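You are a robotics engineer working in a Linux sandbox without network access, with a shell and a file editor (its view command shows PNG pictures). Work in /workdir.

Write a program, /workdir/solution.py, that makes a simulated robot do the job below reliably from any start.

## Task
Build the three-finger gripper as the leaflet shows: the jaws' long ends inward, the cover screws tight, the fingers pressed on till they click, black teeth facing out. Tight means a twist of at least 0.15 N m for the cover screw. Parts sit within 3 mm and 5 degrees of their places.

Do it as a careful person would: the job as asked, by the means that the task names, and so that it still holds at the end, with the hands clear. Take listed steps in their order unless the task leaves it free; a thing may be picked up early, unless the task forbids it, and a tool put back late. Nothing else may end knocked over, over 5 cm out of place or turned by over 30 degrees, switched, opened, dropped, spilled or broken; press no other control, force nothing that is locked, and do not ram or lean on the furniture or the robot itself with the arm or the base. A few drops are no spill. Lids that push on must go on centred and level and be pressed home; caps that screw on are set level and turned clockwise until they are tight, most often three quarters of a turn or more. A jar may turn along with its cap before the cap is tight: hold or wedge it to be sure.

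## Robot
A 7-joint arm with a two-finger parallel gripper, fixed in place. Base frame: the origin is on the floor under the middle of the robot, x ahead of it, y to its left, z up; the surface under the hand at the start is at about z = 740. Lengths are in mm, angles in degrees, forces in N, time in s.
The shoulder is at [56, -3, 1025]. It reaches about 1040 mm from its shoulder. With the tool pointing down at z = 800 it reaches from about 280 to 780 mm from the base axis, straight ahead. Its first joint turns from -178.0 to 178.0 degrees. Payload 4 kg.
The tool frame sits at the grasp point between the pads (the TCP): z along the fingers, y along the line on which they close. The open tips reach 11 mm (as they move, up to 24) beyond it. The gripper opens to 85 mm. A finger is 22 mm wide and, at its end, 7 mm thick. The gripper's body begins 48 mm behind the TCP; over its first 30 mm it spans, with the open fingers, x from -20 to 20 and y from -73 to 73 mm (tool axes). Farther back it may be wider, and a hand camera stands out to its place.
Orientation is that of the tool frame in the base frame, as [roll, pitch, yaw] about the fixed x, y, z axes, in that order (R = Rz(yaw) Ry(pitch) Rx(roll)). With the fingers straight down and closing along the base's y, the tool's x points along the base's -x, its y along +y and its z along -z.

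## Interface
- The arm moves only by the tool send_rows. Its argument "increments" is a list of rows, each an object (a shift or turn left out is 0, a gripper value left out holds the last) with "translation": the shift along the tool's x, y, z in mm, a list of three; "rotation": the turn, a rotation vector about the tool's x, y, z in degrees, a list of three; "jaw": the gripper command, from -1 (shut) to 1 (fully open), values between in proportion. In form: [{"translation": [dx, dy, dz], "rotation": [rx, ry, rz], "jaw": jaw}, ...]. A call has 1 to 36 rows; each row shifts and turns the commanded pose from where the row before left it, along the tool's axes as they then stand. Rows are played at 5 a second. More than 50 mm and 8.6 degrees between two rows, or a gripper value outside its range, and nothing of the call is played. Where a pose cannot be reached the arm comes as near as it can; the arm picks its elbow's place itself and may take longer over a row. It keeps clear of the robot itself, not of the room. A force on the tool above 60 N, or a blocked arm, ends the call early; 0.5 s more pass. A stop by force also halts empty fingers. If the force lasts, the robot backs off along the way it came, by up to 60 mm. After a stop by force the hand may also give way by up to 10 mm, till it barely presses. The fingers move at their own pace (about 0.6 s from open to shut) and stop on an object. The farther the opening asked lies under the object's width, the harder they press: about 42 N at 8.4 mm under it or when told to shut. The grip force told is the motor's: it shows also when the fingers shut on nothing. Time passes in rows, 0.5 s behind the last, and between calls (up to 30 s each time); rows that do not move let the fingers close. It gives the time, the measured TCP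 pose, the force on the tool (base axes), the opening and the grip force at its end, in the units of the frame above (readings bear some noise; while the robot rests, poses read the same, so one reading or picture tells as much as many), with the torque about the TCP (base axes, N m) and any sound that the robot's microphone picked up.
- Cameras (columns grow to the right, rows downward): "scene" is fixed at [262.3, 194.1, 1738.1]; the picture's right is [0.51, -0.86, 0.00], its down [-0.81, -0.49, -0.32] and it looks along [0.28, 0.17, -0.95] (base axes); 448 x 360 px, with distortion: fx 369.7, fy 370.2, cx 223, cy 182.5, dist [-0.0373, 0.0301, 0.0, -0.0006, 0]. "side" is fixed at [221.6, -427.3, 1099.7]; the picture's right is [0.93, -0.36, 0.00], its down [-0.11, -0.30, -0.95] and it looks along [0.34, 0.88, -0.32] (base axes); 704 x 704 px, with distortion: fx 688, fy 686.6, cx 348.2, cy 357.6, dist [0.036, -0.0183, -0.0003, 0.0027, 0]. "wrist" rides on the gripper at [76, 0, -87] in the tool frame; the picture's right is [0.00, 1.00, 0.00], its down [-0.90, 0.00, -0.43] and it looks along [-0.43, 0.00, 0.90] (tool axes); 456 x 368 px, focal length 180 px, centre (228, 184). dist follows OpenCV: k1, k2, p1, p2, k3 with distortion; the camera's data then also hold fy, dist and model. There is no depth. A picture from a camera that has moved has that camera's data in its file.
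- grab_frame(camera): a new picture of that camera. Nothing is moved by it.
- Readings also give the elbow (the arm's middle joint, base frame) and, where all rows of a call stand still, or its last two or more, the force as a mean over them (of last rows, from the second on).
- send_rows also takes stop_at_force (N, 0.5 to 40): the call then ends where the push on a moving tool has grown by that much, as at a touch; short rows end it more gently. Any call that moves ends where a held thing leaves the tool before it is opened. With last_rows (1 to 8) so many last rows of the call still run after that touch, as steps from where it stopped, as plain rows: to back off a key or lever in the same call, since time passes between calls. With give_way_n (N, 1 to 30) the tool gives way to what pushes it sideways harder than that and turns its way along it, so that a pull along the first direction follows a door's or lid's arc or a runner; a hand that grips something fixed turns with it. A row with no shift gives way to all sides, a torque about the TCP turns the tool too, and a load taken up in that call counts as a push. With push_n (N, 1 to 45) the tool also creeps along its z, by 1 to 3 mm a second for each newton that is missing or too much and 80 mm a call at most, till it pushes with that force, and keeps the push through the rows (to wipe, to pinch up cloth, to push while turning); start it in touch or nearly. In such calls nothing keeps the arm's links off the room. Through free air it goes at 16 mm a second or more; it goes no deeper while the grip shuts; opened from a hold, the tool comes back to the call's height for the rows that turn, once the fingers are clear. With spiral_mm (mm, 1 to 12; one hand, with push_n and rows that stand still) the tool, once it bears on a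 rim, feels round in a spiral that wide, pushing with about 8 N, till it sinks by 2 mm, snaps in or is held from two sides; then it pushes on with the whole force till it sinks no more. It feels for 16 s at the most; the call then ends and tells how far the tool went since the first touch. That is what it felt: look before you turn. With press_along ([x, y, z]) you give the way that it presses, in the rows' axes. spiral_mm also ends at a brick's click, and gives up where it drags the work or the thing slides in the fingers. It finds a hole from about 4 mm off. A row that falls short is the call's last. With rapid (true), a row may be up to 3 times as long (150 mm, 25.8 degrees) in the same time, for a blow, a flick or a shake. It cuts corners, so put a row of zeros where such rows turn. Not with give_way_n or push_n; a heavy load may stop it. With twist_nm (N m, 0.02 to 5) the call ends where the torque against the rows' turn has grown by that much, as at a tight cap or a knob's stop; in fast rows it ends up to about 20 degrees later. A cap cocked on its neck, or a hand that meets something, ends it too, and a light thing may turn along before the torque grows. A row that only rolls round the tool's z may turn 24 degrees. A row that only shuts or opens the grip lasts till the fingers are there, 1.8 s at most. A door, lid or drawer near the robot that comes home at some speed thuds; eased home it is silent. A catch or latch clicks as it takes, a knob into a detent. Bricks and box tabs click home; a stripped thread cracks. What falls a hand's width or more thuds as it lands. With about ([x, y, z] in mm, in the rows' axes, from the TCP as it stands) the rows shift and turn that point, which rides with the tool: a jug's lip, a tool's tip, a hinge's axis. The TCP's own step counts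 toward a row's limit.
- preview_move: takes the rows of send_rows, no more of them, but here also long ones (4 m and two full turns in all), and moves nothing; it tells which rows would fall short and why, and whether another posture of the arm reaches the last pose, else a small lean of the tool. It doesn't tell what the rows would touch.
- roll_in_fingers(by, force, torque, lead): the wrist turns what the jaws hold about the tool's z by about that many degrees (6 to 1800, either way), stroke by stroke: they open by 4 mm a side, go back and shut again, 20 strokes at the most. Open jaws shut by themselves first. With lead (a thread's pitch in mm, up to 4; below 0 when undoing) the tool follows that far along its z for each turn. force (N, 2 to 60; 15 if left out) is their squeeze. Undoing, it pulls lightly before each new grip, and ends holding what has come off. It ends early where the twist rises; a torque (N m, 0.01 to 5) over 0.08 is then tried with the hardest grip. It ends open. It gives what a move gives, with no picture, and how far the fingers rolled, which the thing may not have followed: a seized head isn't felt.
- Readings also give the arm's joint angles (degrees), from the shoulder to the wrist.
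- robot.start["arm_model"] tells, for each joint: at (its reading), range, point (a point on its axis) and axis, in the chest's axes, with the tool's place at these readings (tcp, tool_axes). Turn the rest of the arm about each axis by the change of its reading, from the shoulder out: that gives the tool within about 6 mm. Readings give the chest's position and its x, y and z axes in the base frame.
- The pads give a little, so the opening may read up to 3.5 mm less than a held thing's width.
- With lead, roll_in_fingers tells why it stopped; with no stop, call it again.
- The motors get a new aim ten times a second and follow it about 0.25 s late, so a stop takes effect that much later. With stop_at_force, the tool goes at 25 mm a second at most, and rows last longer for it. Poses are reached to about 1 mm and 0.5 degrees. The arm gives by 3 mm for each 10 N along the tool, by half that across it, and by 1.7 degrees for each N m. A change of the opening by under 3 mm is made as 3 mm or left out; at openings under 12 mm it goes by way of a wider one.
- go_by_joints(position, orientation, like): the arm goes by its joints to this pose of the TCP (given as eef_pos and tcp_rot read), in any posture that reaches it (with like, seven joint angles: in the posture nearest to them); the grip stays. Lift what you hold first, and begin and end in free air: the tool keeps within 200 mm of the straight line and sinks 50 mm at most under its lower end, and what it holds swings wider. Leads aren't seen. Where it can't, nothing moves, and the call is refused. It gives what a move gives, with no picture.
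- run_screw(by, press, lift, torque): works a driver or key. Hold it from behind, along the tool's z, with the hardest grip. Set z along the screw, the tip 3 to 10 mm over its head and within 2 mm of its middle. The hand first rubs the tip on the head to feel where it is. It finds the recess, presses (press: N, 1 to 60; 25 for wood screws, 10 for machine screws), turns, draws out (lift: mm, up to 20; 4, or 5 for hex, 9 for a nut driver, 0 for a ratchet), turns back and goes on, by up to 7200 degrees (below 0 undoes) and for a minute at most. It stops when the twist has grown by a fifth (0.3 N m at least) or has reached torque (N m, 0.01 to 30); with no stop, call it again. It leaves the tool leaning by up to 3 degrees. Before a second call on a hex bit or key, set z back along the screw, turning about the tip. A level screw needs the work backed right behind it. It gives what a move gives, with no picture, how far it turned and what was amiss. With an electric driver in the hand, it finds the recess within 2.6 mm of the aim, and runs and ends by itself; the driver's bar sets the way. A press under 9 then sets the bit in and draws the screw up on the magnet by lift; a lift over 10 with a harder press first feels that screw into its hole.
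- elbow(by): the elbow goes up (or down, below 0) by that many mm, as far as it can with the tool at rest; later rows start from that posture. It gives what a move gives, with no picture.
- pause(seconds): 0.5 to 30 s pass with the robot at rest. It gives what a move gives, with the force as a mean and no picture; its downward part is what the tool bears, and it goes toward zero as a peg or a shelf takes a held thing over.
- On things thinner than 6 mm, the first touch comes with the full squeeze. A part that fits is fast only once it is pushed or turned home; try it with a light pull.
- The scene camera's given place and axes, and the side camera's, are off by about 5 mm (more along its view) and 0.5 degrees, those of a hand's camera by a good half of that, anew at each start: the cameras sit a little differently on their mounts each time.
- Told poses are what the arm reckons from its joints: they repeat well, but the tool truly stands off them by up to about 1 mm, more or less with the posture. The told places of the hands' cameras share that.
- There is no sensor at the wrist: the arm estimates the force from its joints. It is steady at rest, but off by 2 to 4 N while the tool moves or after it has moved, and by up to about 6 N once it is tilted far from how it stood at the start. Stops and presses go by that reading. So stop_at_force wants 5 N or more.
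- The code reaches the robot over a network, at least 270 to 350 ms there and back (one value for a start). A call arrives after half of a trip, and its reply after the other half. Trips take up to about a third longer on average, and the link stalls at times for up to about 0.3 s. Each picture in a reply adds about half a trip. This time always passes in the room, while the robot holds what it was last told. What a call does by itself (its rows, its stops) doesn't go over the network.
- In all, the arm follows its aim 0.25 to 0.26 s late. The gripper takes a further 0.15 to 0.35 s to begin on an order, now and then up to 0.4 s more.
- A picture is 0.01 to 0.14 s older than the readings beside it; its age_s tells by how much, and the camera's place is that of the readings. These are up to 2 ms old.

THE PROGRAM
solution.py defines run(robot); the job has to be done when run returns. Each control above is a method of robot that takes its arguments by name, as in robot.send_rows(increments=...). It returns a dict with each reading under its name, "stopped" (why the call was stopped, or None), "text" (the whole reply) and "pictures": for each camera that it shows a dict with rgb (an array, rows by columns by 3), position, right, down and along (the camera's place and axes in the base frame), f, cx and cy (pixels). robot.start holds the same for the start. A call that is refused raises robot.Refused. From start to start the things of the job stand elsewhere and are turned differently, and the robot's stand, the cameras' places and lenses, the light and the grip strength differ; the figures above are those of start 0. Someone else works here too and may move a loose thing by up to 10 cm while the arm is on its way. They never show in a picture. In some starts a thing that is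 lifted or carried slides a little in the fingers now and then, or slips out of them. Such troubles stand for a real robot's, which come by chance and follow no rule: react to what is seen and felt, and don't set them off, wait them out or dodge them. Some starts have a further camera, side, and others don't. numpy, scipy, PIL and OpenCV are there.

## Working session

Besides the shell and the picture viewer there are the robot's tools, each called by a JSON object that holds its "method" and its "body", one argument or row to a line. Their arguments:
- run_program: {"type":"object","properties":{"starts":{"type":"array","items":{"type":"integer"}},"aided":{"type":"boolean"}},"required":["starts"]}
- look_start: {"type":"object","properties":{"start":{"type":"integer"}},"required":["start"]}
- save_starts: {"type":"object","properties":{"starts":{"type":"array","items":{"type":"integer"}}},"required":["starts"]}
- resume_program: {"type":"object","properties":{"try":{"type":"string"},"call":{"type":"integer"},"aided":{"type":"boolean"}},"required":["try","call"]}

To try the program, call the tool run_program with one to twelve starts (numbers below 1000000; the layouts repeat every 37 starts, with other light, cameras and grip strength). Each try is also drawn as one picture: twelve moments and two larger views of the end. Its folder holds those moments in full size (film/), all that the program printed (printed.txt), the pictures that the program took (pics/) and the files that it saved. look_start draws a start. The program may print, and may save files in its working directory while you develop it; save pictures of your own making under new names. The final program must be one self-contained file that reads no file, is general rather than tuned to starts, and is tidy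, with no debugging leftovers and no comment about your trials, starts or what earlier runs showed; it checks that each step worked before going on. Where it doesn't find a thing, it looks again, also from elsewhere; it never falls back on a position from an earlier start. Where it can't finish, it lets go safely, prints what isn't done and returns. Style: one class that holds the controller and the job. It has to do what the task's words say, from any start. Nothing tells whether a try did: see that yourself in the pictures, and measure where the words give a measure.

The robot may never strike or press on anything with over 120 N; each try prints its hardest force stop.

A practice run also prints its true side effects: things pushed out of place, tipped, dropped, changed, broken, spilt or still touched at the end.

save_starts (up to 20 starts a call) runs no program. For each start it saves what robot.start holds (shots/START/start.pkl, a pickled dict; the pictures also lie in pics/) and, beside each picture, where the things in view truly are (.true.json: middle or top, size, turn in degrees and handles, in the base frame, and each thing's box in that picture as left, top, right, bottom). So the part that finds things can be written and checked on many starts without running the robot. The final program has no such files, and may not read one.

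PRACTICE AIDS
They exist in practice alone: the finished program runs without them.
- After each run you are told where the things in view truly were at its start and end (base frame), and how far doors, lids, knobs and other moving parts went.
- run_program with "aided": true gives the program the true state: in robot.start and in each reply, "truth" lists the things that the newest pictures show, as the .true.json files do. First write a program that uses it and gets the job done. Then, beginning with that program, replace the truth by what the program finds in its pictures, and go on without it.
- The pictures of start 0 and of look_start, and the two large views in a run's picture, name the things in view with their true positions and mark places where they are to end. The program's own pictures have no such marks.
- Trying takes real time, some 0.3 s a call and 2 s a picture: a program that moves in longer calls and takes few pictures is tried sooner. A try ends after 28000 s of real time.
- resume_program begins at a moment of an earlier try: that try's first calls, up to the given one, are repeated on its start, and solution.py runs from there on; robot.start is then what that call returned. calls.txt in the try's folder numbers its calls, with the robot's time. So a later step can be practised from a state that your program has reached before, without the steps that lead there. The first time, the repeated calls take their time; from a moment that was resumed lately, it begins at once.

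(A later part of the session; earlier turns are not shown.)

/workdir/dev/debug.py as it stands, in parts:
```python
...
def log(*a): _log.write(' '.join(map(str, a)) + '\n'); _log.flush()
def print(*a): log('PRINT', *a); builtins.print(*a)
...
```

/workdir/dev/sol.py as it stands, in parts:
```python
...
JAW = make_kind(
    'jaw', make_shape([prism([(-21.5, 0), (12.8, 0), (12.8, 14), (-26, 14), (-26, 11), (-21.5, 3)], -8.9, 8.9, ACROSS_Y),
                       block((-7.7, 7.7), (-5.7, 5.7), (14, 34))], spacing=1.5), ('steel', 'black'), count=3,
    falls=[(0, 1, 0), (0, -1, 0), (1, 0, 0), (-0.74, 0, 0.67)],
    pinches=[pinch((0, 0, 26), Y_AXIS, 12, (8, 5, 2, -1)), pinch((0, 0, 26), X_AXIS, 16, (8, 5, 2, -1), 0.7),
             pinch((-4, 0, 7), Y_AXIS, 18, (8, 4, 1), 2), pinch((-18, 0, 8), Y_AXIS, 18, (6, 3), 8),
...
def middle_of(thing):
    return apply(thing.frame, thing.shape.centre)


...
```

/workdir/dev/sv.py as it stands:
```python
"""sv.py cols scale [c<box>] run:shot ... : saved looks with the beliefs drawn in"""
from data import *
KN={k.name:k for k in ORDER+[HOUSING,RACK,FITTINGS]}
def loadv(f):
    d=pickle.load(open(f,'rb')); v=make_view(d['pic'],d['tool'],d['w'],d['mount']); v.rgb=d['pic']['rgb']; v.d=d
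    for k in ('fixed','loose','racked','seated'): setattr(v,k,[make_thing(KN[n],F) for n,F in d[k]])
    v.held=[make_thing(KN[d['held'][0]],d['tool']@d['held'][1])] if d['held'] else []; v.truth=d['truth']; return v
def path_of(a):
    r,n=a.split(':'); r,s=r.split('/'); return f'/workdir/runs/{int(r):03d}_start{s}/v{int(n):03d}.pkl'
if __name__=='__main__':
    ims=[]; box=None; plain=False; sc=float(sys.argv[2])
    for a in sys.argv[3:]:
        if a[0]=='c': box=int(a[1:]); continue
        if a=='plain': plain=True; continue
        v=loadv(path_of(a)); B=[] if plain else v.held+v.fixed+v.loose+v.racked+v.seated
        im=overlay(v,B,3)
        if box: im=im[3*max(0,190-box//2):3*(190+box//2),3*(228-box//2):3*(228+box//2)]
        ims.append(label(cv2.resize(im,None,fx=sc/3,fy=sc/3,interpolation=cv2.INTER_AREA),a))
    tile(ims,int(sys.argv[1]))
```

{"method": "run_program", "body": {
  "starts": [1,3,4,6,8,11,13,25,31,34],
  "aided": true
}}

```text
start 1: the program ran to its end; ended at 3255 s after 1532 calls; force stops 0; side effects: none; picture: runs/023_start1/film.png
truly, at the start (base frame, mm): gripper piston middle [416.0, 384.0, 772.0], turned 8.0 degrees; bronze gland ring middle [404.0, 157.0, 744.0], turned 166.0 degrees; wedge cone middle [552.0, 338.0, 747.0], turned 170.0 degrees; gripper cover middle [668.0, 466.0, 750.0], turned -85.0 degrees; base jaw middle [797.0, -142.0, 757.0], turned 17.0 degrees; base jaw middle [601.0, -189.0, 757.0], turned -180.0 degrees; base jaw middle [437.0, 72.0, 757.0], turned -71.0 degrees; gripper finger middle [513.0, 11.0, 750.0], turned 110.0 degrees; cover screw middle [700.0, -58.0, 773.0], turned -90.0 degrees; gripper finger middle [689.0, 36.0, 750.0], turned -79.0 degrees; cover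 screw middle [700.0, -94.0, 773.0], turned -90.0 degrees; gripper finger middle [666.0, 158.0, 750.0], turned -152.0 degrees; cover screw middle [700.0, -130.0, 773.0], turned -90.0 degrees
truly, at the end (base frame, mm): gripper piston middle [575.0, 100.0, 804.0], turned -23.0 degrees; bronze gland ring middle [575.0, 101.0, 794.0], turned -114.0 degrees; wedge cone middle [575.0, 100.0, 804.0], turned 158.0 degrees; gripper cover middle [576.0, 100.0, 822.0], turned -90.0 degrees; base jaw middle [611.0, 100.0, 815.0], turned 0.0 degrees; base jaw middle [558.0, 130.0, 815.0], turned 120.0 degrees; base jaw middle [558.0, 70.0, 815.0], turned -120.0 degrees; gripper finger middle [555.0, 136.0, 846.0], turned 120.0 degrees; cover screw middle [597.0, 138.0, 815.0], turned -109.0 degrees; gripper finger middle [617.0, 100.0, 846.0], turned 0.0 degrees; cover screw middle [531.0, 100.0, 815.0], turned -93.0 degrees; gripper finger middle [555.0, 64.0, 846.0], turned -120.0 degrees; cover screw middle [597.0, 62.0, 815.0], turned -45.0 degrees; gripper leaflet middle [908.0, 113.0, 873.0], turned -86.0 degrees; yellow t-handle hex key middle [700.0, -192.0, 800.0], turned 180.0 degrees
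Setback: test drop.
Setback: test drop.
Setback: test drop.
Setback: test drop.
Setback: test drop.
Setback: the part slipped out of the fingers.
Setback: test drop.
Setback: the part slipped out of the fingers.
Setback: a finger is nowhere to be seen.
Setback: a finger is nowhere to be seen.
Setback: a finger is nowhere to be seen.
Setback: a finger is nowhere to be seen.
The gripper is built.

start 3: the program ran to its end; ended at 5021 s after 2566 calls; force stops 0; side effects: none; picture: runs/023_start3/film.png
truly, at the start (base frame, mm): gripper piston middle [636.0, -8.0, 772.0], turned 46.0 degrees; bronze gland ring middle [442.0, 70.0, 744.0], turned 69.0 degrees; wedge cone middle [446.0, 413.0, 747.0], turned 11.0 degrees; gripper cover middle [743.0, 364.0, 750.0], turned 15.0 degrees; base jaw middle [719.0, 49.0, 757.0], turned 100.0 degrees; base jaw middle [569.0, -66.0, 757.0], turned 67.0 degrees; base jaw middle [623.0, -159.0, 757.0], turned -123.0 degrees; gripper finger middle [684.0, -310.0, 750.0], turned 75.0 degrees; cover screw middle [700.0, -58.0, 773.0], turned -90.0 degrees; gripper finger middle [561.0, -2.0, 750.0], turned -75.0 degrees; cover screw middle [700.0, -94.0, 773.0], turned -90.0 degrees; gripper finger middle [397.0, -147.0, 750.0], turned 146.0 degrees; cover screw middle [700.0, -130.0, 773.0], turned -90.0 degrees; yellow t-handle hex key middle [700.0, -192.0, 800.0], turned -180.0 degrees
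truly, at the end (base frame, mm): gripper piston middle [575.0, 100.0, 804.0], turned 57.0 degrees; bronze gland ring middle [575.0, 101.0, 794.0], turned 67.0 degrees; wedge cone middle [575.0, 100.0, 804.0], turned 37.0 degrees; gripper cover middle [575.0, 100.0, 822.0], turned 30.0 degrees; base jaw middle [558.0, 70.0, 815.0], turned -120.0 degrees; base jaw middle [611.0, 100.0, 815.0], turned 0.0 degrees; base jaw middle [557.0, 132.0, 815.0], turned 120.0 degrees; gripper finger middle [554.0, 137.0, 846.0], turned 120.0 degrees; cover screw middle [597.0, 62.0, 815.0], turned 59.0 degrees; gripper finger middle [555.0, 64.0, 846.0], turned -120.0 degrees; cover screw middle [597.0, 138.0, 815.0], turned 10.0 degrees; gripper finger middle [617.0, 100.0, 846.0], turned 0.0 degrees; cover screw middle [531.0, 100.0, 815.0], turned -29.0 degrees; gripper leaflet middle [877.0, 20.0, 873.0], turned -94.0 degrees; yellow t-handle hex key middle [700.0, -192.0, 800.0], turned -180.0 degrees
Setback: test drop.
Setback: test drop.
Setback: test drop.
Setback: test drop.
Setback: test drop.
Setback: test drop.
Setback: a finger is nowhere to be seen.
Setback: test drop.
Setback: test drop.
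Setback: a finger is nowhere to be seen.
Setback: a finger is nowhere to be seen.
Setback: a finger is nowhere to be seen.
Setback: a finger is nowhere to be seen.
Setback: a finger is nowhere to be seen.
Setback: a finger is nowhere to be seen.
Setback: a finger is nowhere to be seen.
Setback: a finger is nowhere to be seen.
Setback: a finger is nowhere to be seen.
Setback: a finger is nowhere to be seen.
The gripper is built.

start 4: the program ran to its end; ended at 624 s after 282 calls; force stops 0; side effects: none; picture: runs/023_start4/film.png
truly, at the start (base frame, mm): gripper piston middle [621.0, 401.0, 772.0], turned 166.0 degrees; bronze gland ring middle [442.0, 238.0, 744.0], turned 125.0 degrees; wedge cone middle [397.0, 348.0, 747.0], turned 79.0 degrees; gripper cover middle [624.0, 248.0, 750.0], turned 109.0 degrees; base jaw middle [444.0, -91.0, 757.0], turned 157.0 degrees; base jaw middle [452.0, -196.0, 757.0], turned 124.0 degrees; base jaw middle [597.0, -381.0, 757.0], turned -144.0 degrees; gripper finger middle [612.0, -196.0, 750.0], turned -169.0 degrees; cover screw middle [700.0, -158.0, 773.0], turned -90.0 degrees; gripper finger middle [746.0, 103.0, 750.0], turned -26.0 degrees; cover screw middle [700.0, -194.0, 773.0], turned -90.0 degrees; gripper finger middle [441.0, -307.0, 750.0], turned 169.0 degrees; cover screw middle [700.0, -230.0, 773.0], turned -90.0 degrees; yellow t-handle hex key middle [700.0, -292.0, 800.0], turned -180.0 degrees
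truly, at the end (base frame, mm): gripper piston middle [575.0, 0.0, 804.0], turned 100.0 degrees; bronze gland ring middle [575.0, 0.0, 794.0], turned 49.0 degrees; wedge cone middle [575.0, 0.0, 804.0], turned 7.0 degrees; gripper cover middle [624.0, 248.0, 750.0], turned 109.0 degrees; base jaw middle [438.0, -23.0, 749.0], turned -1.0 degrees; base jaw middle [452.0, -196.0, 757.0], turned 124.0 degrees; base jaw middle [597.0, -381.0, 757.0], turned -144.0 degrees; gripper finger middle [612.0, -196.0, 750.0], turned -169.0 degrees; cover screw middle [700.0, -158.0, 773.0], turned -90.0 degrees; gripper finger middle [746.0, 103.0, 750.0], turned -26.0 degrees; cover screw middle [700.0, -194.0, 773.0], turned -90.0 degrees; gripper finger middle [441.0, -307.0, 750.0], turned 169.0 degrees; cover screw middle [700.0, -230.0, 773.0], turned -90.0 degrees; yellow t-handle hex key middle [700.0, -292.0, 800.0], turned -180.0 degrees; gripper leaflet middle [901.0, 20.0, 873.0], turned -87.0 degrees
Setback: test drop.
Setback: test drop.
Setback: test drop.
Setback: test drop.
Setback: there is no way to take the jaw.
Setback: there is no way to take the jaw.
Setback: there is no way to take the jaw.
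Setback: there is no way to take the jaw.
Setback: there is no way to take the jaw.
Setback: there is no way to take the jaw.
Setback: there is no way to take the jaw.
Setback: there is no way to take the jaw.
Gave up: there is no way to take the jaw.
Not done: 3 jaw not fitted, 1 cover not fitted, 3 screw not fitted, 3 finger not fitted, 3 screw not tight.

start 6: the program ran to its end; ended at 1729 s after 743 calls; force stops 0; side effects: none; picture: runs/023_start6/film.png
truly, at the start (base frame, mm): gripper piston middle [381.0, 424.0, 772.0], turned -85.0 degrees; bronze gland ring middle [454.0, 641.0, 744.0], turned -144.0 degrees; wedge cone middle [481.0, 426.0, 747.0], turned -115.0 degrees; gripper cover middle [634.0, 550.0, 750.0], turned -45.0 degrees; base jaw middle [669.0, 253.0, 757.0], turned -86.0 degrees; base jaw middle [602.0, 95.0, 757.0], turned 71.0 degrees; base jaw middle [430.0, 254.0, 757.0], turned -24.0 degrees; gripper finger middle [579.0, 405.0, 750.0], turned 59.0 degrees; cover screw middle [700.0, 142.0, 773.0], turned -90.0 degrees; gripper finger middle [526.0, 29.0, 750.0], turned 104.0 degrees; cover screw middle [700.0, 106.0, 773.0], turned -90.0 degrees; gripper finger middle [446.0, 110.0, 750.0], turned -78.0 degrees; cover screw middle [700.0, 70.0, 773.0], turned -90.0 degrees
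truly, at the end (base frame, mm): gripper piston middle [575.0, 300.0, 804.0], turned -64.0 degrees; bronze gland ring middle [575.0, 300.0, 794.0], turned 175.0 degrees; wedge cone middle [399.0, 409.0, 747.0], turned -113.0 degrees; gripper cover middle [634.0, 550.0, 750.0], turned -45.0 degrees; base jaw middle [669.0, 253.0, 757.0], turned -86.0 degrees; base jaw middle [602.0, 95.0, 757.0], turned 71.0 degrees; base jaw middle [430.0, 254.0, 757.0], turned -24.0 degrees; gripper finger middle [579.0, 405.0, 750.0], turned 59.0 degrees; cover screw middle [700.0, 142.0, 773.0], turned -90.0 degrees; gripper finger middle [526.0, 29.0, 750.0], turned 104.0 degrees; cover screw middle [700.0, 106.0, 773.0], turned -90.0 degrees; gripper finger middle [446.0, 110.0, 750.0], turned -78.0 degrees; cover screw middle [700.0, 70.0, 773.0], turned -90.0 degrees
Setback: test drop.
Setback: test drop.
Setback: a cone is nowhere to be seen.
Gave up: a cone does not get to its place.
Not done: 1 cone not fitted, 3 jaw not fitted, 1 cover not fitted, 3 screw not fitted, 3 finger not fitted, 3 screw not tight.

start 8: the program ran to its end; ended at 2748 s after 1277 calls; force stops 0; side effects: none; picture: runs/023_start8/film.png
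truly, at the start (base frame, mm): gripper piston middle [686.0, 156.0, 772.0], turned -32.0 degrees; bronze gland ring middle [426.0, 280.0, 744.0], turned -179.0 degrees; wedge cone middle [447.0, 507.0, 747.0], turned -105.0 degrees; gripper cover middle [592.0, 426.0, 750.0], turned 96.0 degrees; base jaw middle [489.0, 71.0, 757.0], turned -57.0 degrees; base jaw middle [700.0, 284.0, 757.0], turned -79.0 degrees; base jaw middle [641.0, 7.0, 757.0], turned 22.0 degrees; gripper finger middle [591.0, 88.0, 750.0], turned -67.0 degrees; cover screw middle [700.0, 42.0, 773.0], turned -90.0 degrees; gripper finger middle [509.0, -19.0, 750.0], turned -66.0 degrees; cover screw middle [700.0, 6.0, 773.0], turned -90.0 degrees; gripper finger middle [499.0, -160.0, 750.0], turned 115.0 degrees; cover screw middle [700.0, -30.0, 773.0], turned -90.0 degrees; yellow t-handle hex key middle [700.0, -92.0, 800.0], turned -180.0 degrees; gripper leaflet middle [850.0, 149.0, 873.0], turned -89.0 degrees
truly, at the end (base frame, mm): gripper piston middle [575.0, 200.0, 804.0], turned -138.0 degrees; bronze gland ring middle [575.0, 200.0, 794.0], turned 165.0 degrees; wedge cone middle [574.0, 200.0, 804.0], turned -69.0 degrees; gripper cover middle [574.0, 200.0, 822.0], turned 150.0 degrees; base jaw middle [557.0, 169.0, 815.0], turned -120.0 degrees; base jaw middle [557.0, 232.0, 815.0], turned 120.0 degrees; base jaw middle [611.0, 201.0, 815.0], turned 0.0 degrees; gripper finger middle [554.0, 163.0, 846.0], turned -120.0 degrees; cover screw middle [597.0, 238.0, 815.0], turned 147.0 degrees; gripper finger middle [617.0, 200.0, 846.0], turned 0.0 degrees; cover screw middle [531.0, 200.0, 815.0], turned -52.0 degrees; gripper finger middle [554.0, 237.0,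 846.0], turned 120.0 degrees; cover screw middle [597.0, 162.0, 815.0], turned -19.0 degrees; gripper leaflet middle [850.0, 149.0, 873.0], turned -89.0 degrees; yellow t-handle hex key middle [700.0, -92.0, 800.0], turned -180.0 degrees
Setback: test drop.
Setback: test drop.
Setback: test drop.
Setback: test drop.
Setback: test drop.
Setback: test drop.
Setback: test drop.
Setback: test drop.
The gripper is built.

start 11: the program ran to its end; ended at 4527 s after 2085 calls; force stops 0; side effects: none; picture: runs/023_start11/film.png
truly, at the start (base frame, mm): gripper piston middle [416.0, 241.0, 772.0], turned 59.0 degrees; bronze gland ring middle [346.0, 384.0, 744.0], turned -171.0 degrees; wedge cone middle [690.0, 364.0, 747.0], turned 97.0 degrees; gripper cover middle [590.0, 476.0, 750.0], turned 177.0 degrees; base jaw middle [482.0, 297.0, 757.0], turned 102.0 degrees; base jaw middle [823.0, 38.0, 757.0], turned 2.0 degrees; base jaw middle [523.0, 26.0, 757.0], turned 101.0 degrees; gripper finger middle [519.0, 162.0, 750.0], turned 68.0 degrees; cover screw middle [700.0, 142.0, 773.0], turned -90.0 degrees; gripper finger middle [655.0, 161.0, 750.0], turned 60.0 degrees; cover screw middle [700.0, 106.0, 773.0], turned -90.0 degrees; gripper finger middle [724.0, 253.0, 750.0], turned -46.0 degrees; cover screw middle [700.0, 70.0, 773.0], turned -90.0 degrees; yellow t-handle hex key middle [700.0, 8.0, 800.0], turned -180.0 degrees
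truly, at the end (base frame, mm): gripper piston middle [575.0, 300.0, 804.0], turned 113.0 degrees; bronze gland ring middle [575.0, 301.0, 794.0], turned -127.0 degrees; wedge cone middle [575.0, 300.0, 804.0], turned 151.0 degrees; gripper cover middle [575.0, 300.0, 822.0], turned 150.0 degrees; base jaw middle [557.0, 330.0, 815.0], turned 120.0 degrees; base jaw middle [611.0, 300.0, 815.0], turned 0.0 degrees; base jaw middle [557.0, 270.0, 815.0], turned -120.0 degrees; gripper finger middle [519.0, 162.0, 750.0], turned 68.0 degrees; cover screw middle [597.0, 338.0, 822.0], turned -123.0 degrees; gripper finger middle [655.0, 161.0, 750.0], turned 60.0 degrees; cover screw middle [519.0, 329.0, 761.0], turned -70.0 degrees; gripper finger middle [724.0, 253.0, 750.0], turned -46.0 degrees; cover screw middle [531.0, 300.0, 822.0], turned -150.0 degrees; gripper leaflet middle [873.0, 319.0, 873.0], turned -89.0 degrees; yellow t-handle hex key middle [700.0, 8.0, 800.0], turned -180.0 degrees
Setback: test drop.
Setback: test drop.
Setback: test drop.
Setback: test drop.
Setback: test drop.
Setback: test drop.
Setback: a screw is nowhere to be seen.
Setback: test drop.
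Setback: a screw is nowhere to be seen.
Setback: a screw is nowhere to be seen.
Setback: a screw is nowhere to be seen.
Setback: a screw is nowhere to be seen.
Setback: a screw is nowhere to be seen.
Setback: a screw is nowhere to be seen.
Setback: a screw is nowhere to be seen.
Setback: a screw is nowhere to be seen.
Gave up: a screw is nowhere to be seen.
Not done: 1 screw not fitted, 3 finger not fitted, 3 screw not tight.

start 13: the program ran to its end; ended at 2010 s after 928 calls; force stops 0; side effects: none; picture: runs/023_start13/film.png
truly, at the start (base frame, mm): gripper piston middle [414.0, 348.0, 772.0], turned -98.0 degrees; bronze gland ring middle [449.0, 237.0, 744.0], turned 91.0 degrees; wedge cone middle [529.0, 419.0, 747.0], turned 170.0 degrees; gripper cover middle [683.0, 403.0, 750.0], turned -131.0 degrees; base jaw middle [533.0, -195.0, 757.0], turned 99.0 degrees; base jaw middle [514.0, 143.0, 757.0], turned 82.0 degrees; base jaw middle [621.0, 72.0, 757.0], turned -125.0 degrees; gripper finger middle [536.0, -27.0, 750.0], turned -73.0 degrees; cover screw middle [750.0, 42.0, 773.0], turned -90.0 degrees; gripper finger middle [720.0, 127.0, 750.0], turned 177.0 degrees; cover screw middle [750.0, 6.0, 773.0], turned -90.0 degrees; gripper finger middle [716.0, -46.0, 750.0], turned 45.0 degrees; cover screw middle [750.0, -30.0, 773.0], turned -90.0 degrees; yellow t-handle hex key middle [750.0, -92.0, 800.0], turned 180.0 degrees
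truly, at the end (base frame, mm): gripper piston middle [625.0, 200.0, 804.0], turned 99.0 degrees; bronze gland ring middle [625.0, 200.0, 794.0], turned 117.0 degrees; wedge cone middle [625.0, 200.0, 804.0], turned 83.0 degrees; gripper cover middle [630.0, 204.0, 843.0], turned -89.0 degrees; base jaw middle [607.0, 169.0, 815.0], turned -120.0 degrees; base jaw middle [661.0, 200.0, 815.0], turned -1.0 degrees; base jaw middle [607.0, 230.0, 815.0], turned 120.0 degrees; gripper finger middle [536.0, -27.0, 750.0], turned -73.0 degrees; cover screw middle [750.0, 42.0, 773.0], turned -90.0 degrees; gripper finger middle [720.0, 127.0, 750.0], turned 177.0 degrees; cover screw middle [750.0, 6.0, 773.0], turned -90.0 degrees; gripper finger middle [716.0, -46.0, 750.0], turned 45.0 degrees; cover screw middle [750.0, -30.0, 773.0], turned -90.0 degrees; yellow t-handle hex key middle [750.0, -92.0, 800.0], turned 180.0 degrees; gripper leaflet middle [954.0, 192.0, 873.0], turned -94.0 degrees
Setback: test drop.
Setback: test drop.
Setback: test drop.
Setback: test drop.
Setback: test drop.
Setback: test drop.
Setback: a cover is nowhere to be seen.
Setback: a cover is nowhere to be seen.
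Setback: a cover is nowhere to be seen.
Setback: a cover is nowhere to be seen.
Setback: a cover is nowhere to be seen.
Setback: a cover is nowhere to be seen.
Setback: a cover is nowhere to be seen.
Gave up: a cover is nowhere to be seen.
Not done: 1 cover not fitted, 3 screw not fitted, 3 finger not fitted, 3 screw not tight.

start 25: the program ran to its end; ended at 2589 s after 1202 calls; force stops 0; side effects: none; picture: runs/023_start25/film.png
truly, at the start (base frame, mm): gripper piston middle [675.0, -270.0, 772.0], turned 158.0 degrees; bronze gland ring middle [602.0, -208.0, 744.0], turned -126.0 degrees; wedge cone middle [473.0, -225.0, 747.0], turned -49.0 degrees; gripper cover middle [761.0, -118.0, 750.0], turned -27.0 degrees; base jaw middle [371.0, -473.0, 757.0], turned 162.0 degrees; base jaw middle [385.0, -383.0, 757.0], turned 155.0 degrees; base jaw middle [227.0, -300.0, 757.0], turned 87.0 degrees; gripper finger middle [280.0, -404.0, 750.0], turned 35.0 degrees; cover screw middle [525.0, -536.0, 773.0], turned -135.0 degrees; gripper finger middle [454.0, -409.0, 750.0], turned 136.0 degrees; cover screw middle [499.0, -562.0, 773.0], turned -135.0 degrees; gripper finger middle [601.0, -477.0, 750.0], turned -138.0 degrees; cover screw middle [474.0, -587.0, 773.0], turned -135.0 degrees
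truly, at the end (base frame, mm): gripper piston middle [548.0, -336.0, 804.0], turned -39.0 degrees; bronze gland ring middle [548.0, -336.0, 794.0], turned -143.0 degrees; wedge cone middle [548.0, -336.0, 804.0], turned -37.0 degrees; gripper cover middle [547.0, -336.0, 822.0], turned -15.0 degrees; base jaw middle [573.0, -362.0, 815.0], turned -45.0 degrees; base jaw middle [514.0, -345.0, 815.0], turned -165.0 degrees; base jaw middle [558.0, -301.0, 815.0], turned 75.0 degrees; gripper finger middle [508.0, -347.0, 846.0], turned -165.0 degrees; cover screw middle [537.0, -378.0, 815.0], turned -60.0 degrees; gripper finger middle [578.0, -366.0, 846.0], turned -45.0 degrees; cover screw middle [517.0, -305.0, 815.0], turned 135.0 degrees; gripper finger middle [559.0, -295.0, 846.0], turned 75.0 degrees; cover screw middle [590.0, -325.0, 815.0], turned -77.0 degrees; gripper leaflet middle [815.0, -524.0, 873.0], turned -132.0 degrees; yellow t-handle hex key middle [430.0, -631.0, 800.0], turned 135.0 degrees
Setback: test drop.
Setback: test drop.
Setback: test drop.
Setback: test drop.
Setback: test drop.
Setback: test drop.
Setback: test drop.
The gripper is built.

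start 31: the program ran to its end; ended at 1312 s after 600 calls; force stops 0; side effects: none; picture: runs/023_start31/film.png
truly, at the start (base frame, mm): gripper piston middle [681.0, 149.0, 772.0], turned 0.0 degrees; bronze gland ring middle [384.0, 301.0, 744.0], turned -59.0 degrees; wedge cone middle [472.0, 161.0, 747.0], turned 170.0 degrees; gripper cover middle [636.0, 415.0, 750.0], turned -174.0 degrees; base jaw middle [734.0, -197.0, 757.0], turned 157.0 degrees; base jaw middle [587.0, -76.0, 757.0], turned -21.0 degrees; base jaw middle [423.0, 106.0, 757.0], turned 8.0 degrees; gripper finger middle [746.0, 59.0, 750.0], turned 80.0 degrees; cover screw middle [700.0, 42.0, 773.0], turned -90.0 degrees; gripper finger middle [685.0, 241.0, 750.0], turned 49.0 degrees; cover screw middle [700.0, 6.0, 773.0], turned -90.0 degrees; gripper finger middle [436.0, -163.0, 750.0], turned 73.0 degrees; cover screw middle [700.0, -30.0, 773.0], turned -90.0 degrees
truly, at the end (base frame, mm): gripper piston middle [575.0, 200.0, 804.0], turned 1.0 degrees; bronze gland ring middle [575.0, 200.0, 794.0], turned 23.0 degrees; wedge cone middle [574.0, 201.0, 804.0], turned 171.0 degrees; gripper cover middle [636.0, 415.0, 750.0], turned -174.0 degrees; base jaw middle [550.0, 172.0, 817.0], turned -110.0 degrees; base jaw middle [557.0, 231.0, 815.0], turned 120.0 degrees; base jaw middle [610.0, 200.0, 815.0], turned 0.0 degrees; gripper finger middle [746.0, 59.0, 750.0], turned 80.0 degrees; cover screw middle [700.0, 42.0, 773.0], turned -90.0 degrees; gripper finger middle [685.0, 241.0, 750.0], turned 49.0 degrees; cover screw middle [700.0, 6.0, 773.0], turned -90.0 degrees; gripper finger middle [436.0, -163.0, 750.0], turned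 73.0 degrees; cover screw middle [700.0, -30.0, 773.0], turned -90.0 degrees; yellow t-handle hex key middle [700.0, -92.0, 800.0], turned -180.0 degrees; gripper leaflet middle [905.0, 185.0, 873.0], turned -92.0 degrees
Setback: test drop.
Setback: a gland ring is nowhere to be seen.
Setback: test drop.
Setback: test drop.
Setback: a jaw is nowhere to be seen.
Setback: there is no way to take the jaw.
Setback: there is no way to take the jaw.
Setback: there is no way to take the jaw.
Setback: there is no way to take the jaw.
Setback: there is no way to take the jaw.
Setback: there is no way to take the jaw.
Setback: there is no way to take the jaw.
Setback: there is no way to take the jaw.
Gave up: there is no way to take the jaw.
Not done: 1 jaw not fitted, 1 cover not fitted, 3 screw not fitted, 3 finger not fitted, 3 screw not tight.

start 34: the program ran to its end; ended at 2463 s after 1169 calls; force stops 0; side effects: none; picture: runs/023_start34/film.png
truly, at the start (base frame, mm): gripper piston middle [507.0, 537.0, 772.0], turned -150.0 degrees; bronze gland ring middle [443.0, 671.0, 744.0], turned 81.0 degrees; wedge cone middle [635.0, 618.0, 747.0], turned -140.0 degrees; gripper cover middle [422.0, 330.0, 750.0], turned 61.0 degrees; base jaw middle [810.0, 145.0, 757.0], turned 57.0 degrees; base jaw middle [319.0, 132.0, 757.0], turned -76.0 degrees; base jaw middle [526.0, -48.0, 757.0], turned 90.0 degrees; gripper finger middle [442.0, 187.0, 750.0], turned 73.0 degrees; cover screw middle [700.0, 142.0, 773.0], turned -90.0 degrees; gripper finger middle [342.0, 203.0, 750.0], turned -104.0 degrees; cover screw middle [700.0, 106.0, 773.0], turned -90.0 degrees; gripper finger middle [514.0, 112.0, 750.0], turned -153.0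 degrees; cover screw middle [700.0, 70.0, 773.0], turned -90.0 degrees; yellow t-handle hex key middle [700.0, 8.0, 800.0], turned -180.0 degrees
truly, at the end (base frame, mm): gripper piston middle [575.0, 300.0, 804.0], turned -120.0 degrees; bronze gland ring middle [575.0, 300.0, 794.0], turned 66.0 degrees; wedge cone middle [574.0, 300.0, 804.0], turned -150.0 degrees; gripper cover middle [575.0, 300.0, 822.0], turned 30.0 degrees; base jaw middle [557.0, 332.0, 815.0], turned 120.0 degrees; base jaw middle [611.0, 300.0, 815.0], turned 0.0 degrees; base jaw middle [557.0, 269.0, 815.0], turned -120.0 degrees; gripper finger middle [617.0, 300.0, 846.0], turned 0.0 degrees; cover screw middle [597.0, 338.0, 815.0], turned -135.0 degrees; gripper finger middle [554.0, 337.0, 846.0], turned 120.0 degrees; cover screw middle [531.0, 300.0, 815.0], turned -20.0 degrees; gripper finger middle [554.0, 264.0, 846.0], turned -120.0 degrees; cover screw middle [597.0, 262.0, 815.0], turned -135.0 degrees; gripper leaflet middle [847.0, 430.0, 873.0], turned -77.0 degrees; yellow t-handle hex key middle [700.0, 8.0, 800.0], turned -180.0 degrees
Setback: test drop.
Setback: test drop.
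Setback: test drop.
Setback: test drop.
Setback: test drop.
Setback: a finger is nowhere to be seen.
Setback: test drop.
Setback: a finger is nowhere to be seen.
Setback: the part slipped out of the fingers.
The gripper is built.
```

```bash
cd /workdir; cat > dev/ev.sh <<'EOF'
#!/bin/bash
# ev.sh run start from-pattern count : events after a pattern
grep -n -E "^(PICK|INSERT|SET DOWN|TESTDROP|SEARCH|EXAMINE|FREE|PRINT|FEEL|TIGHTEN|RECOVER|REFUSED|Trace|  stray)" /workdir/runs/$(printf %03d $1)_start$2/log.txt | sed -E 's/ +/ /g; s/pick \[.*\] place \[[^]]*\] //' | cut -c1-${W:-200}
EOF
chmod +x dev/ev.sh; dev/ev.sh 23 4 | tail -24 | head -12; echo; dev/ev.sh 23 6 | tail -n +8 | head -40
```

```text
388:RECOVER
390:FREE UP jaw@[ 822.8 -142. 762.8] y93 tilt174 False
391:PRINT Setback: there is no way to take the jaw.
392:RECOVER
394:FREE UP jaw@[ 822.8 -142. 762.8] y93 tilt174 False
395:PRINT Setback: there is no way to take the jaw.
396:RECOVER
398:FREE UP jaw@[ 822.8 -142. 762.8] y93 tilt174 False
399:PRINT Setback: there is no way to take the jaw.
400:RECOVER
402:FREE UP jaw@[ 822.8 -142. 762.8] y93 tilt174 False
403:PRINT Setback: there is no way to take the jaw.

98:INSERT piston [575.1 300.6 772. ] tool [575.7 300.5 838.7]
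117:PICK gland ring@[454.3 641.4 744. ] y0 tilt0 score 0.85 seated price 4.3 w55/67/67 true [454.0, 641.0, 744.0] y-144.0 tilt0 err[0.3 0.4 0. ]
125:INSERT gland ring [575.1 300.6 812. ] tool [580.5 301.5 835.9]
144:FEEL 0.1
152:PICK cone@[481.4 426.8 747. ] y-0 tilt0 score 0.81 seated price 0.9 w38/50/50 true [481.0, 426.0, 747.0] y-115.0 tilt0 err[0.4 0.8 0. ]
160:INSERT cone [575.1 300.6 812. ] tool [575.1 300.4 837.3]
162:TESTDROP cone [-20.3 33.8 136.2]
163:PRINT Setback: test drop.
164:RECOVER
166:SEARCH cone
179:PICK cone@[520.3 424.4 747. ] y-0 tilt180 score 0.81 lying price 18.5 w38/50/50 true [520.0, 424.0, 747.0] y112.0 tilt180 err[0.3 0.4 0. ]
187:SET DOWN
216:EXAMINE cone [384.8 427.3 756.5]
235: stray [394.7 422.2 758. ] cone@[395.7 421.4 756.7] y161 tilt95 0.21
236:EXAMINED False [] wanting 1
237:SEARCH cone
255:EXAMINE cone [396.8 421.3 758. ]
271: stray [397.7 419.2 758. ] cone@[393.5 420.7 755.2] y-17 tilt98 0.22
272:EXAMINED False [] wanting 1
273:EXAMINE cone [516.8 331.3 794. ]
290: stray [571.7 278.2 815. ] cone@[562.3 270.6 816. ] y149 tilt88 0.20
291: stray [565.7 326.2 857. ] cone@[565.7 321.3 866.3] y-14 tilt90 0.21
292:EXAMINED False [] wanting 1
339:EXAMINE cone [551.1 261.6 818. ]
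355: stray [567. 289.6 851. ] cone@[569.3 282.3 847.2] y163 tilt121 0.19
356: stray [558. 274.6 818. ] cone@[553.8 268.8 816.2] y151 tilt81 0.20
357:EXAMINED False [] wanting 1
358:EXAMINE cone [551.1 339.6 818. ]
375: stray [594. 289.6 815. ] cone@[595.9 296.3 825.2] y-37 tilt99 0.18
376: stray [516. 325.6 785. ] cone@[510.5 326.7 773.9] y180 tilt71 0.10
377:EXAMINED False [] wanting 1
378:EXAMINE cone [596.1 291.6 818. ]
394: stray [552. 295.6 818. ] cone@[558.8 292.5 817.9] y34 tilt99 0.19
395: stray [549. 259.6 815. ] cone@[555.1 266.2 815.7] y-38 tilt78 0.17
396:EXAMINED False [] wanting 1
415:EXAMINE cone [838.2 -15.9 794. ]
432: stray [893.2 -20.9 803. ] cone@[902. -18. 808.2] y89 tilt92 0.31
433: stray [893.2 -23.9 761. ] cone@[901. -19.9 765.2] y94 tilt86 0.30
434:EXAMINED False [] wanting 1
435:EXAMINE cone [574.2 251.1 842. ]
```

```bash
cd /workdir; sed -n '179,236p' runs/023_start6/log.txt | cut -c1-170 | grep -v "send1 " | head -44; dev/ev.sh 23 4 | grep -A12 "TESTDROP jaw" | head -24
```

```text
PICK cone@[520.3 424.4 747. ] y-0 tilt180 score 0.81 lying price 18.5 w38/50/50 pick [ 39.4 665.1 769.6 -24.5  20.   -0. ] place [ 49.6 575.2 773.8  88.4 -40.   -0. ] tru
   #122 t277 send5 {'stop_at_force': 16} [514.3 422.3 782.8] [-24.5  20.1   0.1] F [-0.8  2.2 -2.1] w 50.0 q [  2.  89.  27. -50.]  
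   #123 t279 send4 {'stop_at_force': 12} [513.4 422.  773.8] [-24.5  20.1   0.1] F [-1.4  1.6 -1.1] w 50.0 q [  3.  89.  26. -50.]  
   #124 t281 send4 {'stop_at_force': 9.5} [513.6 422.7 769.8] [-24.6  20.1   0.1] F [ 0.1  1.7 -1.6] w 50.0 q [  3.  89.  26. -50.]  
   #125 t282 send2  [513.7 423.1 770.2] [-24.4  19.9  -0.4] F [-1.8  1.7 -1.4] w 37.4 q [  3.  88.  27. -50.]  
  look 24
  grip pick sup 0.56 shift [ 0.  -0.3  0.2] turn [-0. -0.  0.] cone@[520.4 425.1 747.4] y15 tilt180 true [520.0, 425.0, 747.0] y112.0 tilt180 err[0.4 0.1 0.4]
SET DOWN
   #128 t290 send28  [372.6 438.2 819.3] [ 88.8 -39.7   0.1] F [-1.1  0.6 -1.6] w 37.4 q [-21.  72.  82.  38.]  
  look 25
  grip check sup 0.67 0.71 0.70 0.14 0.15 0.18 shift [0.1 0.  0. ] turn [ 0. -0.  0.] cone@[384.5 427.2 801.6] y138 tilt120 true [385.0, 427.0, 802.0] y-129.0 tilt120 err
   #131 t294 send6 {'stop_at_force': 13} [373.2 437.7 786.2] [ 88.1 -40.1  -0.3] F [-1.4  1.1 -2.1] w 37.4 q [-20.  72.  80.  35.]  
   #132 t296 send4 {'stop_at_force': 9} [372.9 438.3 777.2] [ 88.8 -39.9   0.4] F [ 0.3 -0.2 -0.6] w 37.4 q [-20.  72.  80.  36.]  
   #133 t298 send5 {'stop_at_force': 6.5} [372.9 438.6 774.3] [ 88.8 -40.    0.3] F [0.6 1.2 1.2] w 37.4 q [-20.  72.  79.  35.]  
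   #134 t300 send2  [372.8 438.5 772.8] [ 88.8 -40.    0.3] F [-0.2 -0.1 -2.1] w 50.0 q [-20.  72.  79.  35.]  
   #135 t302 send6  [372.7 438.7 797.4] [ 88.7 -40.    0.3] F [ 0.1  0.7 -2.6] w 50.0 q [-20.  72.  81.  37.]  
   #136 t303 send3  [372.3 438.1 822.9] [ 88.8 -40.    0.3] F [-1.2  0.2 -0.7] w 50.0 q [-21.  72.  83.  38.]  
   #137 t314 send36  [392.7 420.2 818.5] [-89.1 -39.8   0.3] F [-0.5 -0.1 -2.5] w 50.0 q [-18.  82.  59. -58.]  
  look 26
  observe 26 0.5s [] loose 10
   #141 t327 send13  [379.5 430.2 870.3] [-70.6  11.9   0.2] F [ 1.3  0.3 -1.7] w 50.0 q [  7.  86.  54. -86.]  
  look 27
  observe 27 0.6s ['jaw 0.75'] loose 10
   #144 t339 send12  [392.7 420.2 819.1] [-88.8 -40.    0.2] F [ 0.6  0.4 -1.7] w 50.0 q [-16.  82.  60. -56.]  
  look 28
  observe 28 0.5s [] loose 10
   #147 t354 send30  [387.1 422.3 869.1] [70.5 12.   0.1] F [-0.8  0.3 -0.7] w 50.0 q [-44.  87.  53.  50.]  
   #148 t356 elbo0 {'by': 300} [387.1 422.4 869.2] [70.5 12.   0.1] F [-1.4  1.6 -0.1] w 50.0 q [-11.  88.  50.  74.]  {'out of reach, approached as far as the arm can': 
  look 29
  observe 29 0.2s [] loose 10
EXAMINE cone [384.8 427.3 756.5]
   #151 t367 send2  [387.  422.5 869. ] [70.5 12.   0.2] F [-1.4  1.8 -0.1] w 85.3 q [-11.  88.  50.  74.]  
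   #152 t369 send6  [379.  434.2 850.8] [80. -0.  0.] F [ 0.2 -0.5 -1.1] w 85.3 q [-6. 83. 56. 71.]  
  look 30
   #155 t374 send8  [383.8 437.1 850.4] [44.5 -0.   0.2] F [-1.1  1.2 -1.4] w 85.3 q [ 4. 82. 56. 42.]  
  look 31
   #158 t378 send11  [375.4 416.3 840.2] [-0.3 13.1 -0. ] F [-0.3  1.  -0.9] w 85.3 q [ 14. 103.  31.   7.]  
  look 32
   #161 t383 send11  [394.  428.7 850.7] [-44.1   0.1  -0.1] F [-0.2  0.6 -0.2] w 85.3 q [ 29.  83.  59. -31.]  
   #162 t384 elbo0 {'by': 300} [393.5 428.5 850.4] [-44.    0.1  -0.1] F [ 0.5  1.  -0.9] w 85.3 q [ 23.  83.  58. -35.]  {'out of reach, approached as far as the arm can
  look 33
   #165 t388 send8  [393.1 422.1 850.6] [-80.2  -0.    0.2] F [ 0.   0.2 -2.2] w 85.3 q [ 31.  84.  59. -65.]  
   #166 t390 elbo0 {'by': 300} [393.2 422.1 850.6] [-80.1  -0.    0.2] F [ 0.5  1.  -1.9] w 85.3 q [ 25.  84.  57. -69.]  {'out of reach, approached as far as the arm can
  look 34
277:TESTDROP jaw [-55.5 -11.9 154.6]
278:PRINT Setback: test drop.
279:RECOVER
281:SEARCH jaw
300:EXAMINE jaw [551. 39.5 821. ]
317: stray [559.7 24.2 827. ] jaw@[572.8 16.7 835.9] y57 tilt85 0.20
318:EXAMINED False [] wanting 3
367:EXAMINE jaw [ 838.5 -172. 830. ]
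383: stray [ 817.2 -142.3 770. ] jaw@[ 822.8 -142. 762.8] y93 tilt174 0.51
384: stray [ 892.2 -199.3 755. ] jaw@[ 885.7 -193.4 758.4] y-45 tilt95 0.37
385:EXAMINED True ['jaw@[ 822.8 -142. 762.8] y93 tilt174 0.51 true [597.0, -381.0, 757.0] y-144.0 tilt0 err[225.8 239. 5.8]'] wanting 3
386:FREE UP jaw@[ 822.8 -142. 762.8] y93 tilt174 False
387:PRINT Setback: there is no way to take the jaw.
```

```bash
cd /workdir/dev; grep -n "look" ../runs/023_start4/log.txt | awk -F: '$1>281 && $1<385' | tr '\n' ' '; python3 sv.py 4 1 23/6:26 23/6:27 23/6:31 23/6:32 23/4:44 23/4:45 23/4:46 23/4:47; grep -E "cone" ../runs/023_start6/log.txt | grep PICK | tail -3 | cut -c1-250; python3 - <<'EOF'
from sv import *
for n in (26,27,31): v=loadv(path_of(f'23/6:{n}')); print([t for t in v.truth if 'cone' in t['name']])
for n in range(42,50): v=loadv(path_of(f'23/4:{n}')); print(n,[(t['centre'],t['tilt']) for t in v.truth if 'jaw' in t['name']],[middle_of(x).round() for x in v.loose if x.kind is JAW])
EOF
```

```text
285:  look 37 289:  look 38 294:  look 39 298:  look 40 303:  look 41 306:  look 42 309:  look 43 312:  look 44 316:  look 45 321:  look 46 325:  look 47 329:  look 48 333:  look 49 337:  look 50 341:  look 51 346:  look 52 351:  look 53 356:  look 54 360:  look 55 364:  look 56 370:  look 57 373:  look 58 376:  look 59 379:  look 60 382:  look 61 PICK cone@[389.8 388.5 747. ] y-0 tilt180 score 0.79 standing price 37.5 w38/50/50 pick [  46.5  554.8  764.5 -106.6   60.    -0. ] place [ 49.9 534.6 789.2 130.1 -60.   -0. ] true [390.0, 388.0, 747.0] y-69.0 tilt180 err[-0.2  0.5  0. ]
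PICK cone@[396.9 410.9 747. ] y-0 tilt180 score 0.68 standing price 38.7 w38/50/50 pick [ 47.  574.3 769.7  72.7 -50.    0. ] place [ 50.6 551.9 781.5 -95.6  70.    0. ] true [398.0, 408.0, 747.0] y167.0 tilt180 err[-1.1  2.9  0. ]
PICK cone@[392.  386.4 747. ] y-0 tilt180 score 0.80 standing price 39.5 w38/50/50 pick [  46.2  554.8  764.5 -106.2   60.    -0. ] place [ 49.9 534.6 789.2 130.1 -60.   -0. ] true [392.0, 386.0, 747.0] y6.0 tilt180 err[0.  0.4 0. ]
[{'name': 'wedge cone', 'centre': [395.0, 419.0, 747.0], 'size': [38.0, 38.0, 14.0], 'yaw': -125.0, 'tilt': 180, 'foot_top_z': [740.0, 754.0]}]
[{'name': 'wedge cone', 'centre': [395.0, 419.0, 747.0], 'size': [38.0, 38.0, 14.0], 'yaw': -125.0, 'tilt': 180, 'foot_top_z': [740.0, 754.0]}]
[{'name': 'wedge cone', 'centre': [395.0, 419.0, 747.0], 'size': [38.0, 38.0, 14.0], 'yaw': -125.0, 'tilt': 180, 'foot_top_z': [740.0, 754.0]}]
42 [([438.0, -23.0, 749.0], 90), ([452.0, -196.0, 757.0], 0), ([597.0, -381.0, 757.0], 0)] [array([ 597., -380.,  757.]), array([ 452., -196.,  757.]), array([437., -23., 749.])]
43 [([438.0, -23.0, 749.0], 90), ([452.0, -196.0, 757.0], 0), ([597.0, -381.0, 757.0], 0)] [array([ 597., -380.,  757.]), array([ 452., -196.,  757.]), array([437., -23., 749.])]
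44 [([438.0, -23.0, 749.0], 90), ([452.0, -196.0, 757.0], 0), ([597.0, -381.0, 757.0], 0)] [array([ 597., -380.,  757.]), array([ 452., -196.,  757.]), array([437., -23., 749.])]
45 [([438.0, -23.0, 749.0], 90), ([452.0, -196.0, 757.0], 0), ([597.0, -381.0, 757.0], 0)] [array([ 597., -380.,  757.]), array([ 452., -196.,  757.]), array([437., -23., 749.])]
46 [([438.0, -23.0, 749.0], 90), ([452.0, -196.0, 757.0], 0), ([597.0, -381.0, 757.0], 0)] [array([ 597., -380.,  757.]), array([ 452., -196.,  757.]), array([437., -23., 749.])]
47 [([438.0, -23.0, 749.0], 90), ([452.0, -196.0, 757.0], 0), ([597.0, -381.0, 757.0], 0)] [array([ 597., -380.,  757.]), array([ 452., -196.,  757.]), array([437., -23., 749.])]
48 [([438.0, -23.0, 749.0], 90), ([452.0, -196.0, 757.0], 0), ([597.0, -381.0, 757.0], 0)] [array([ 452., -196.,  757.]), array([437., -23., 749.]), array([ 597., -381.,  757.])]
49 [([438.0, -23.0, 749.0], 90), ([452.0, -196.0, 757.0], 0), ([597.0, -381.0, 757.0], 0)] [array([ 452., -195.,  757.]), array([ 597., -380.,  757.]), array([437., -22., 749.])]
```

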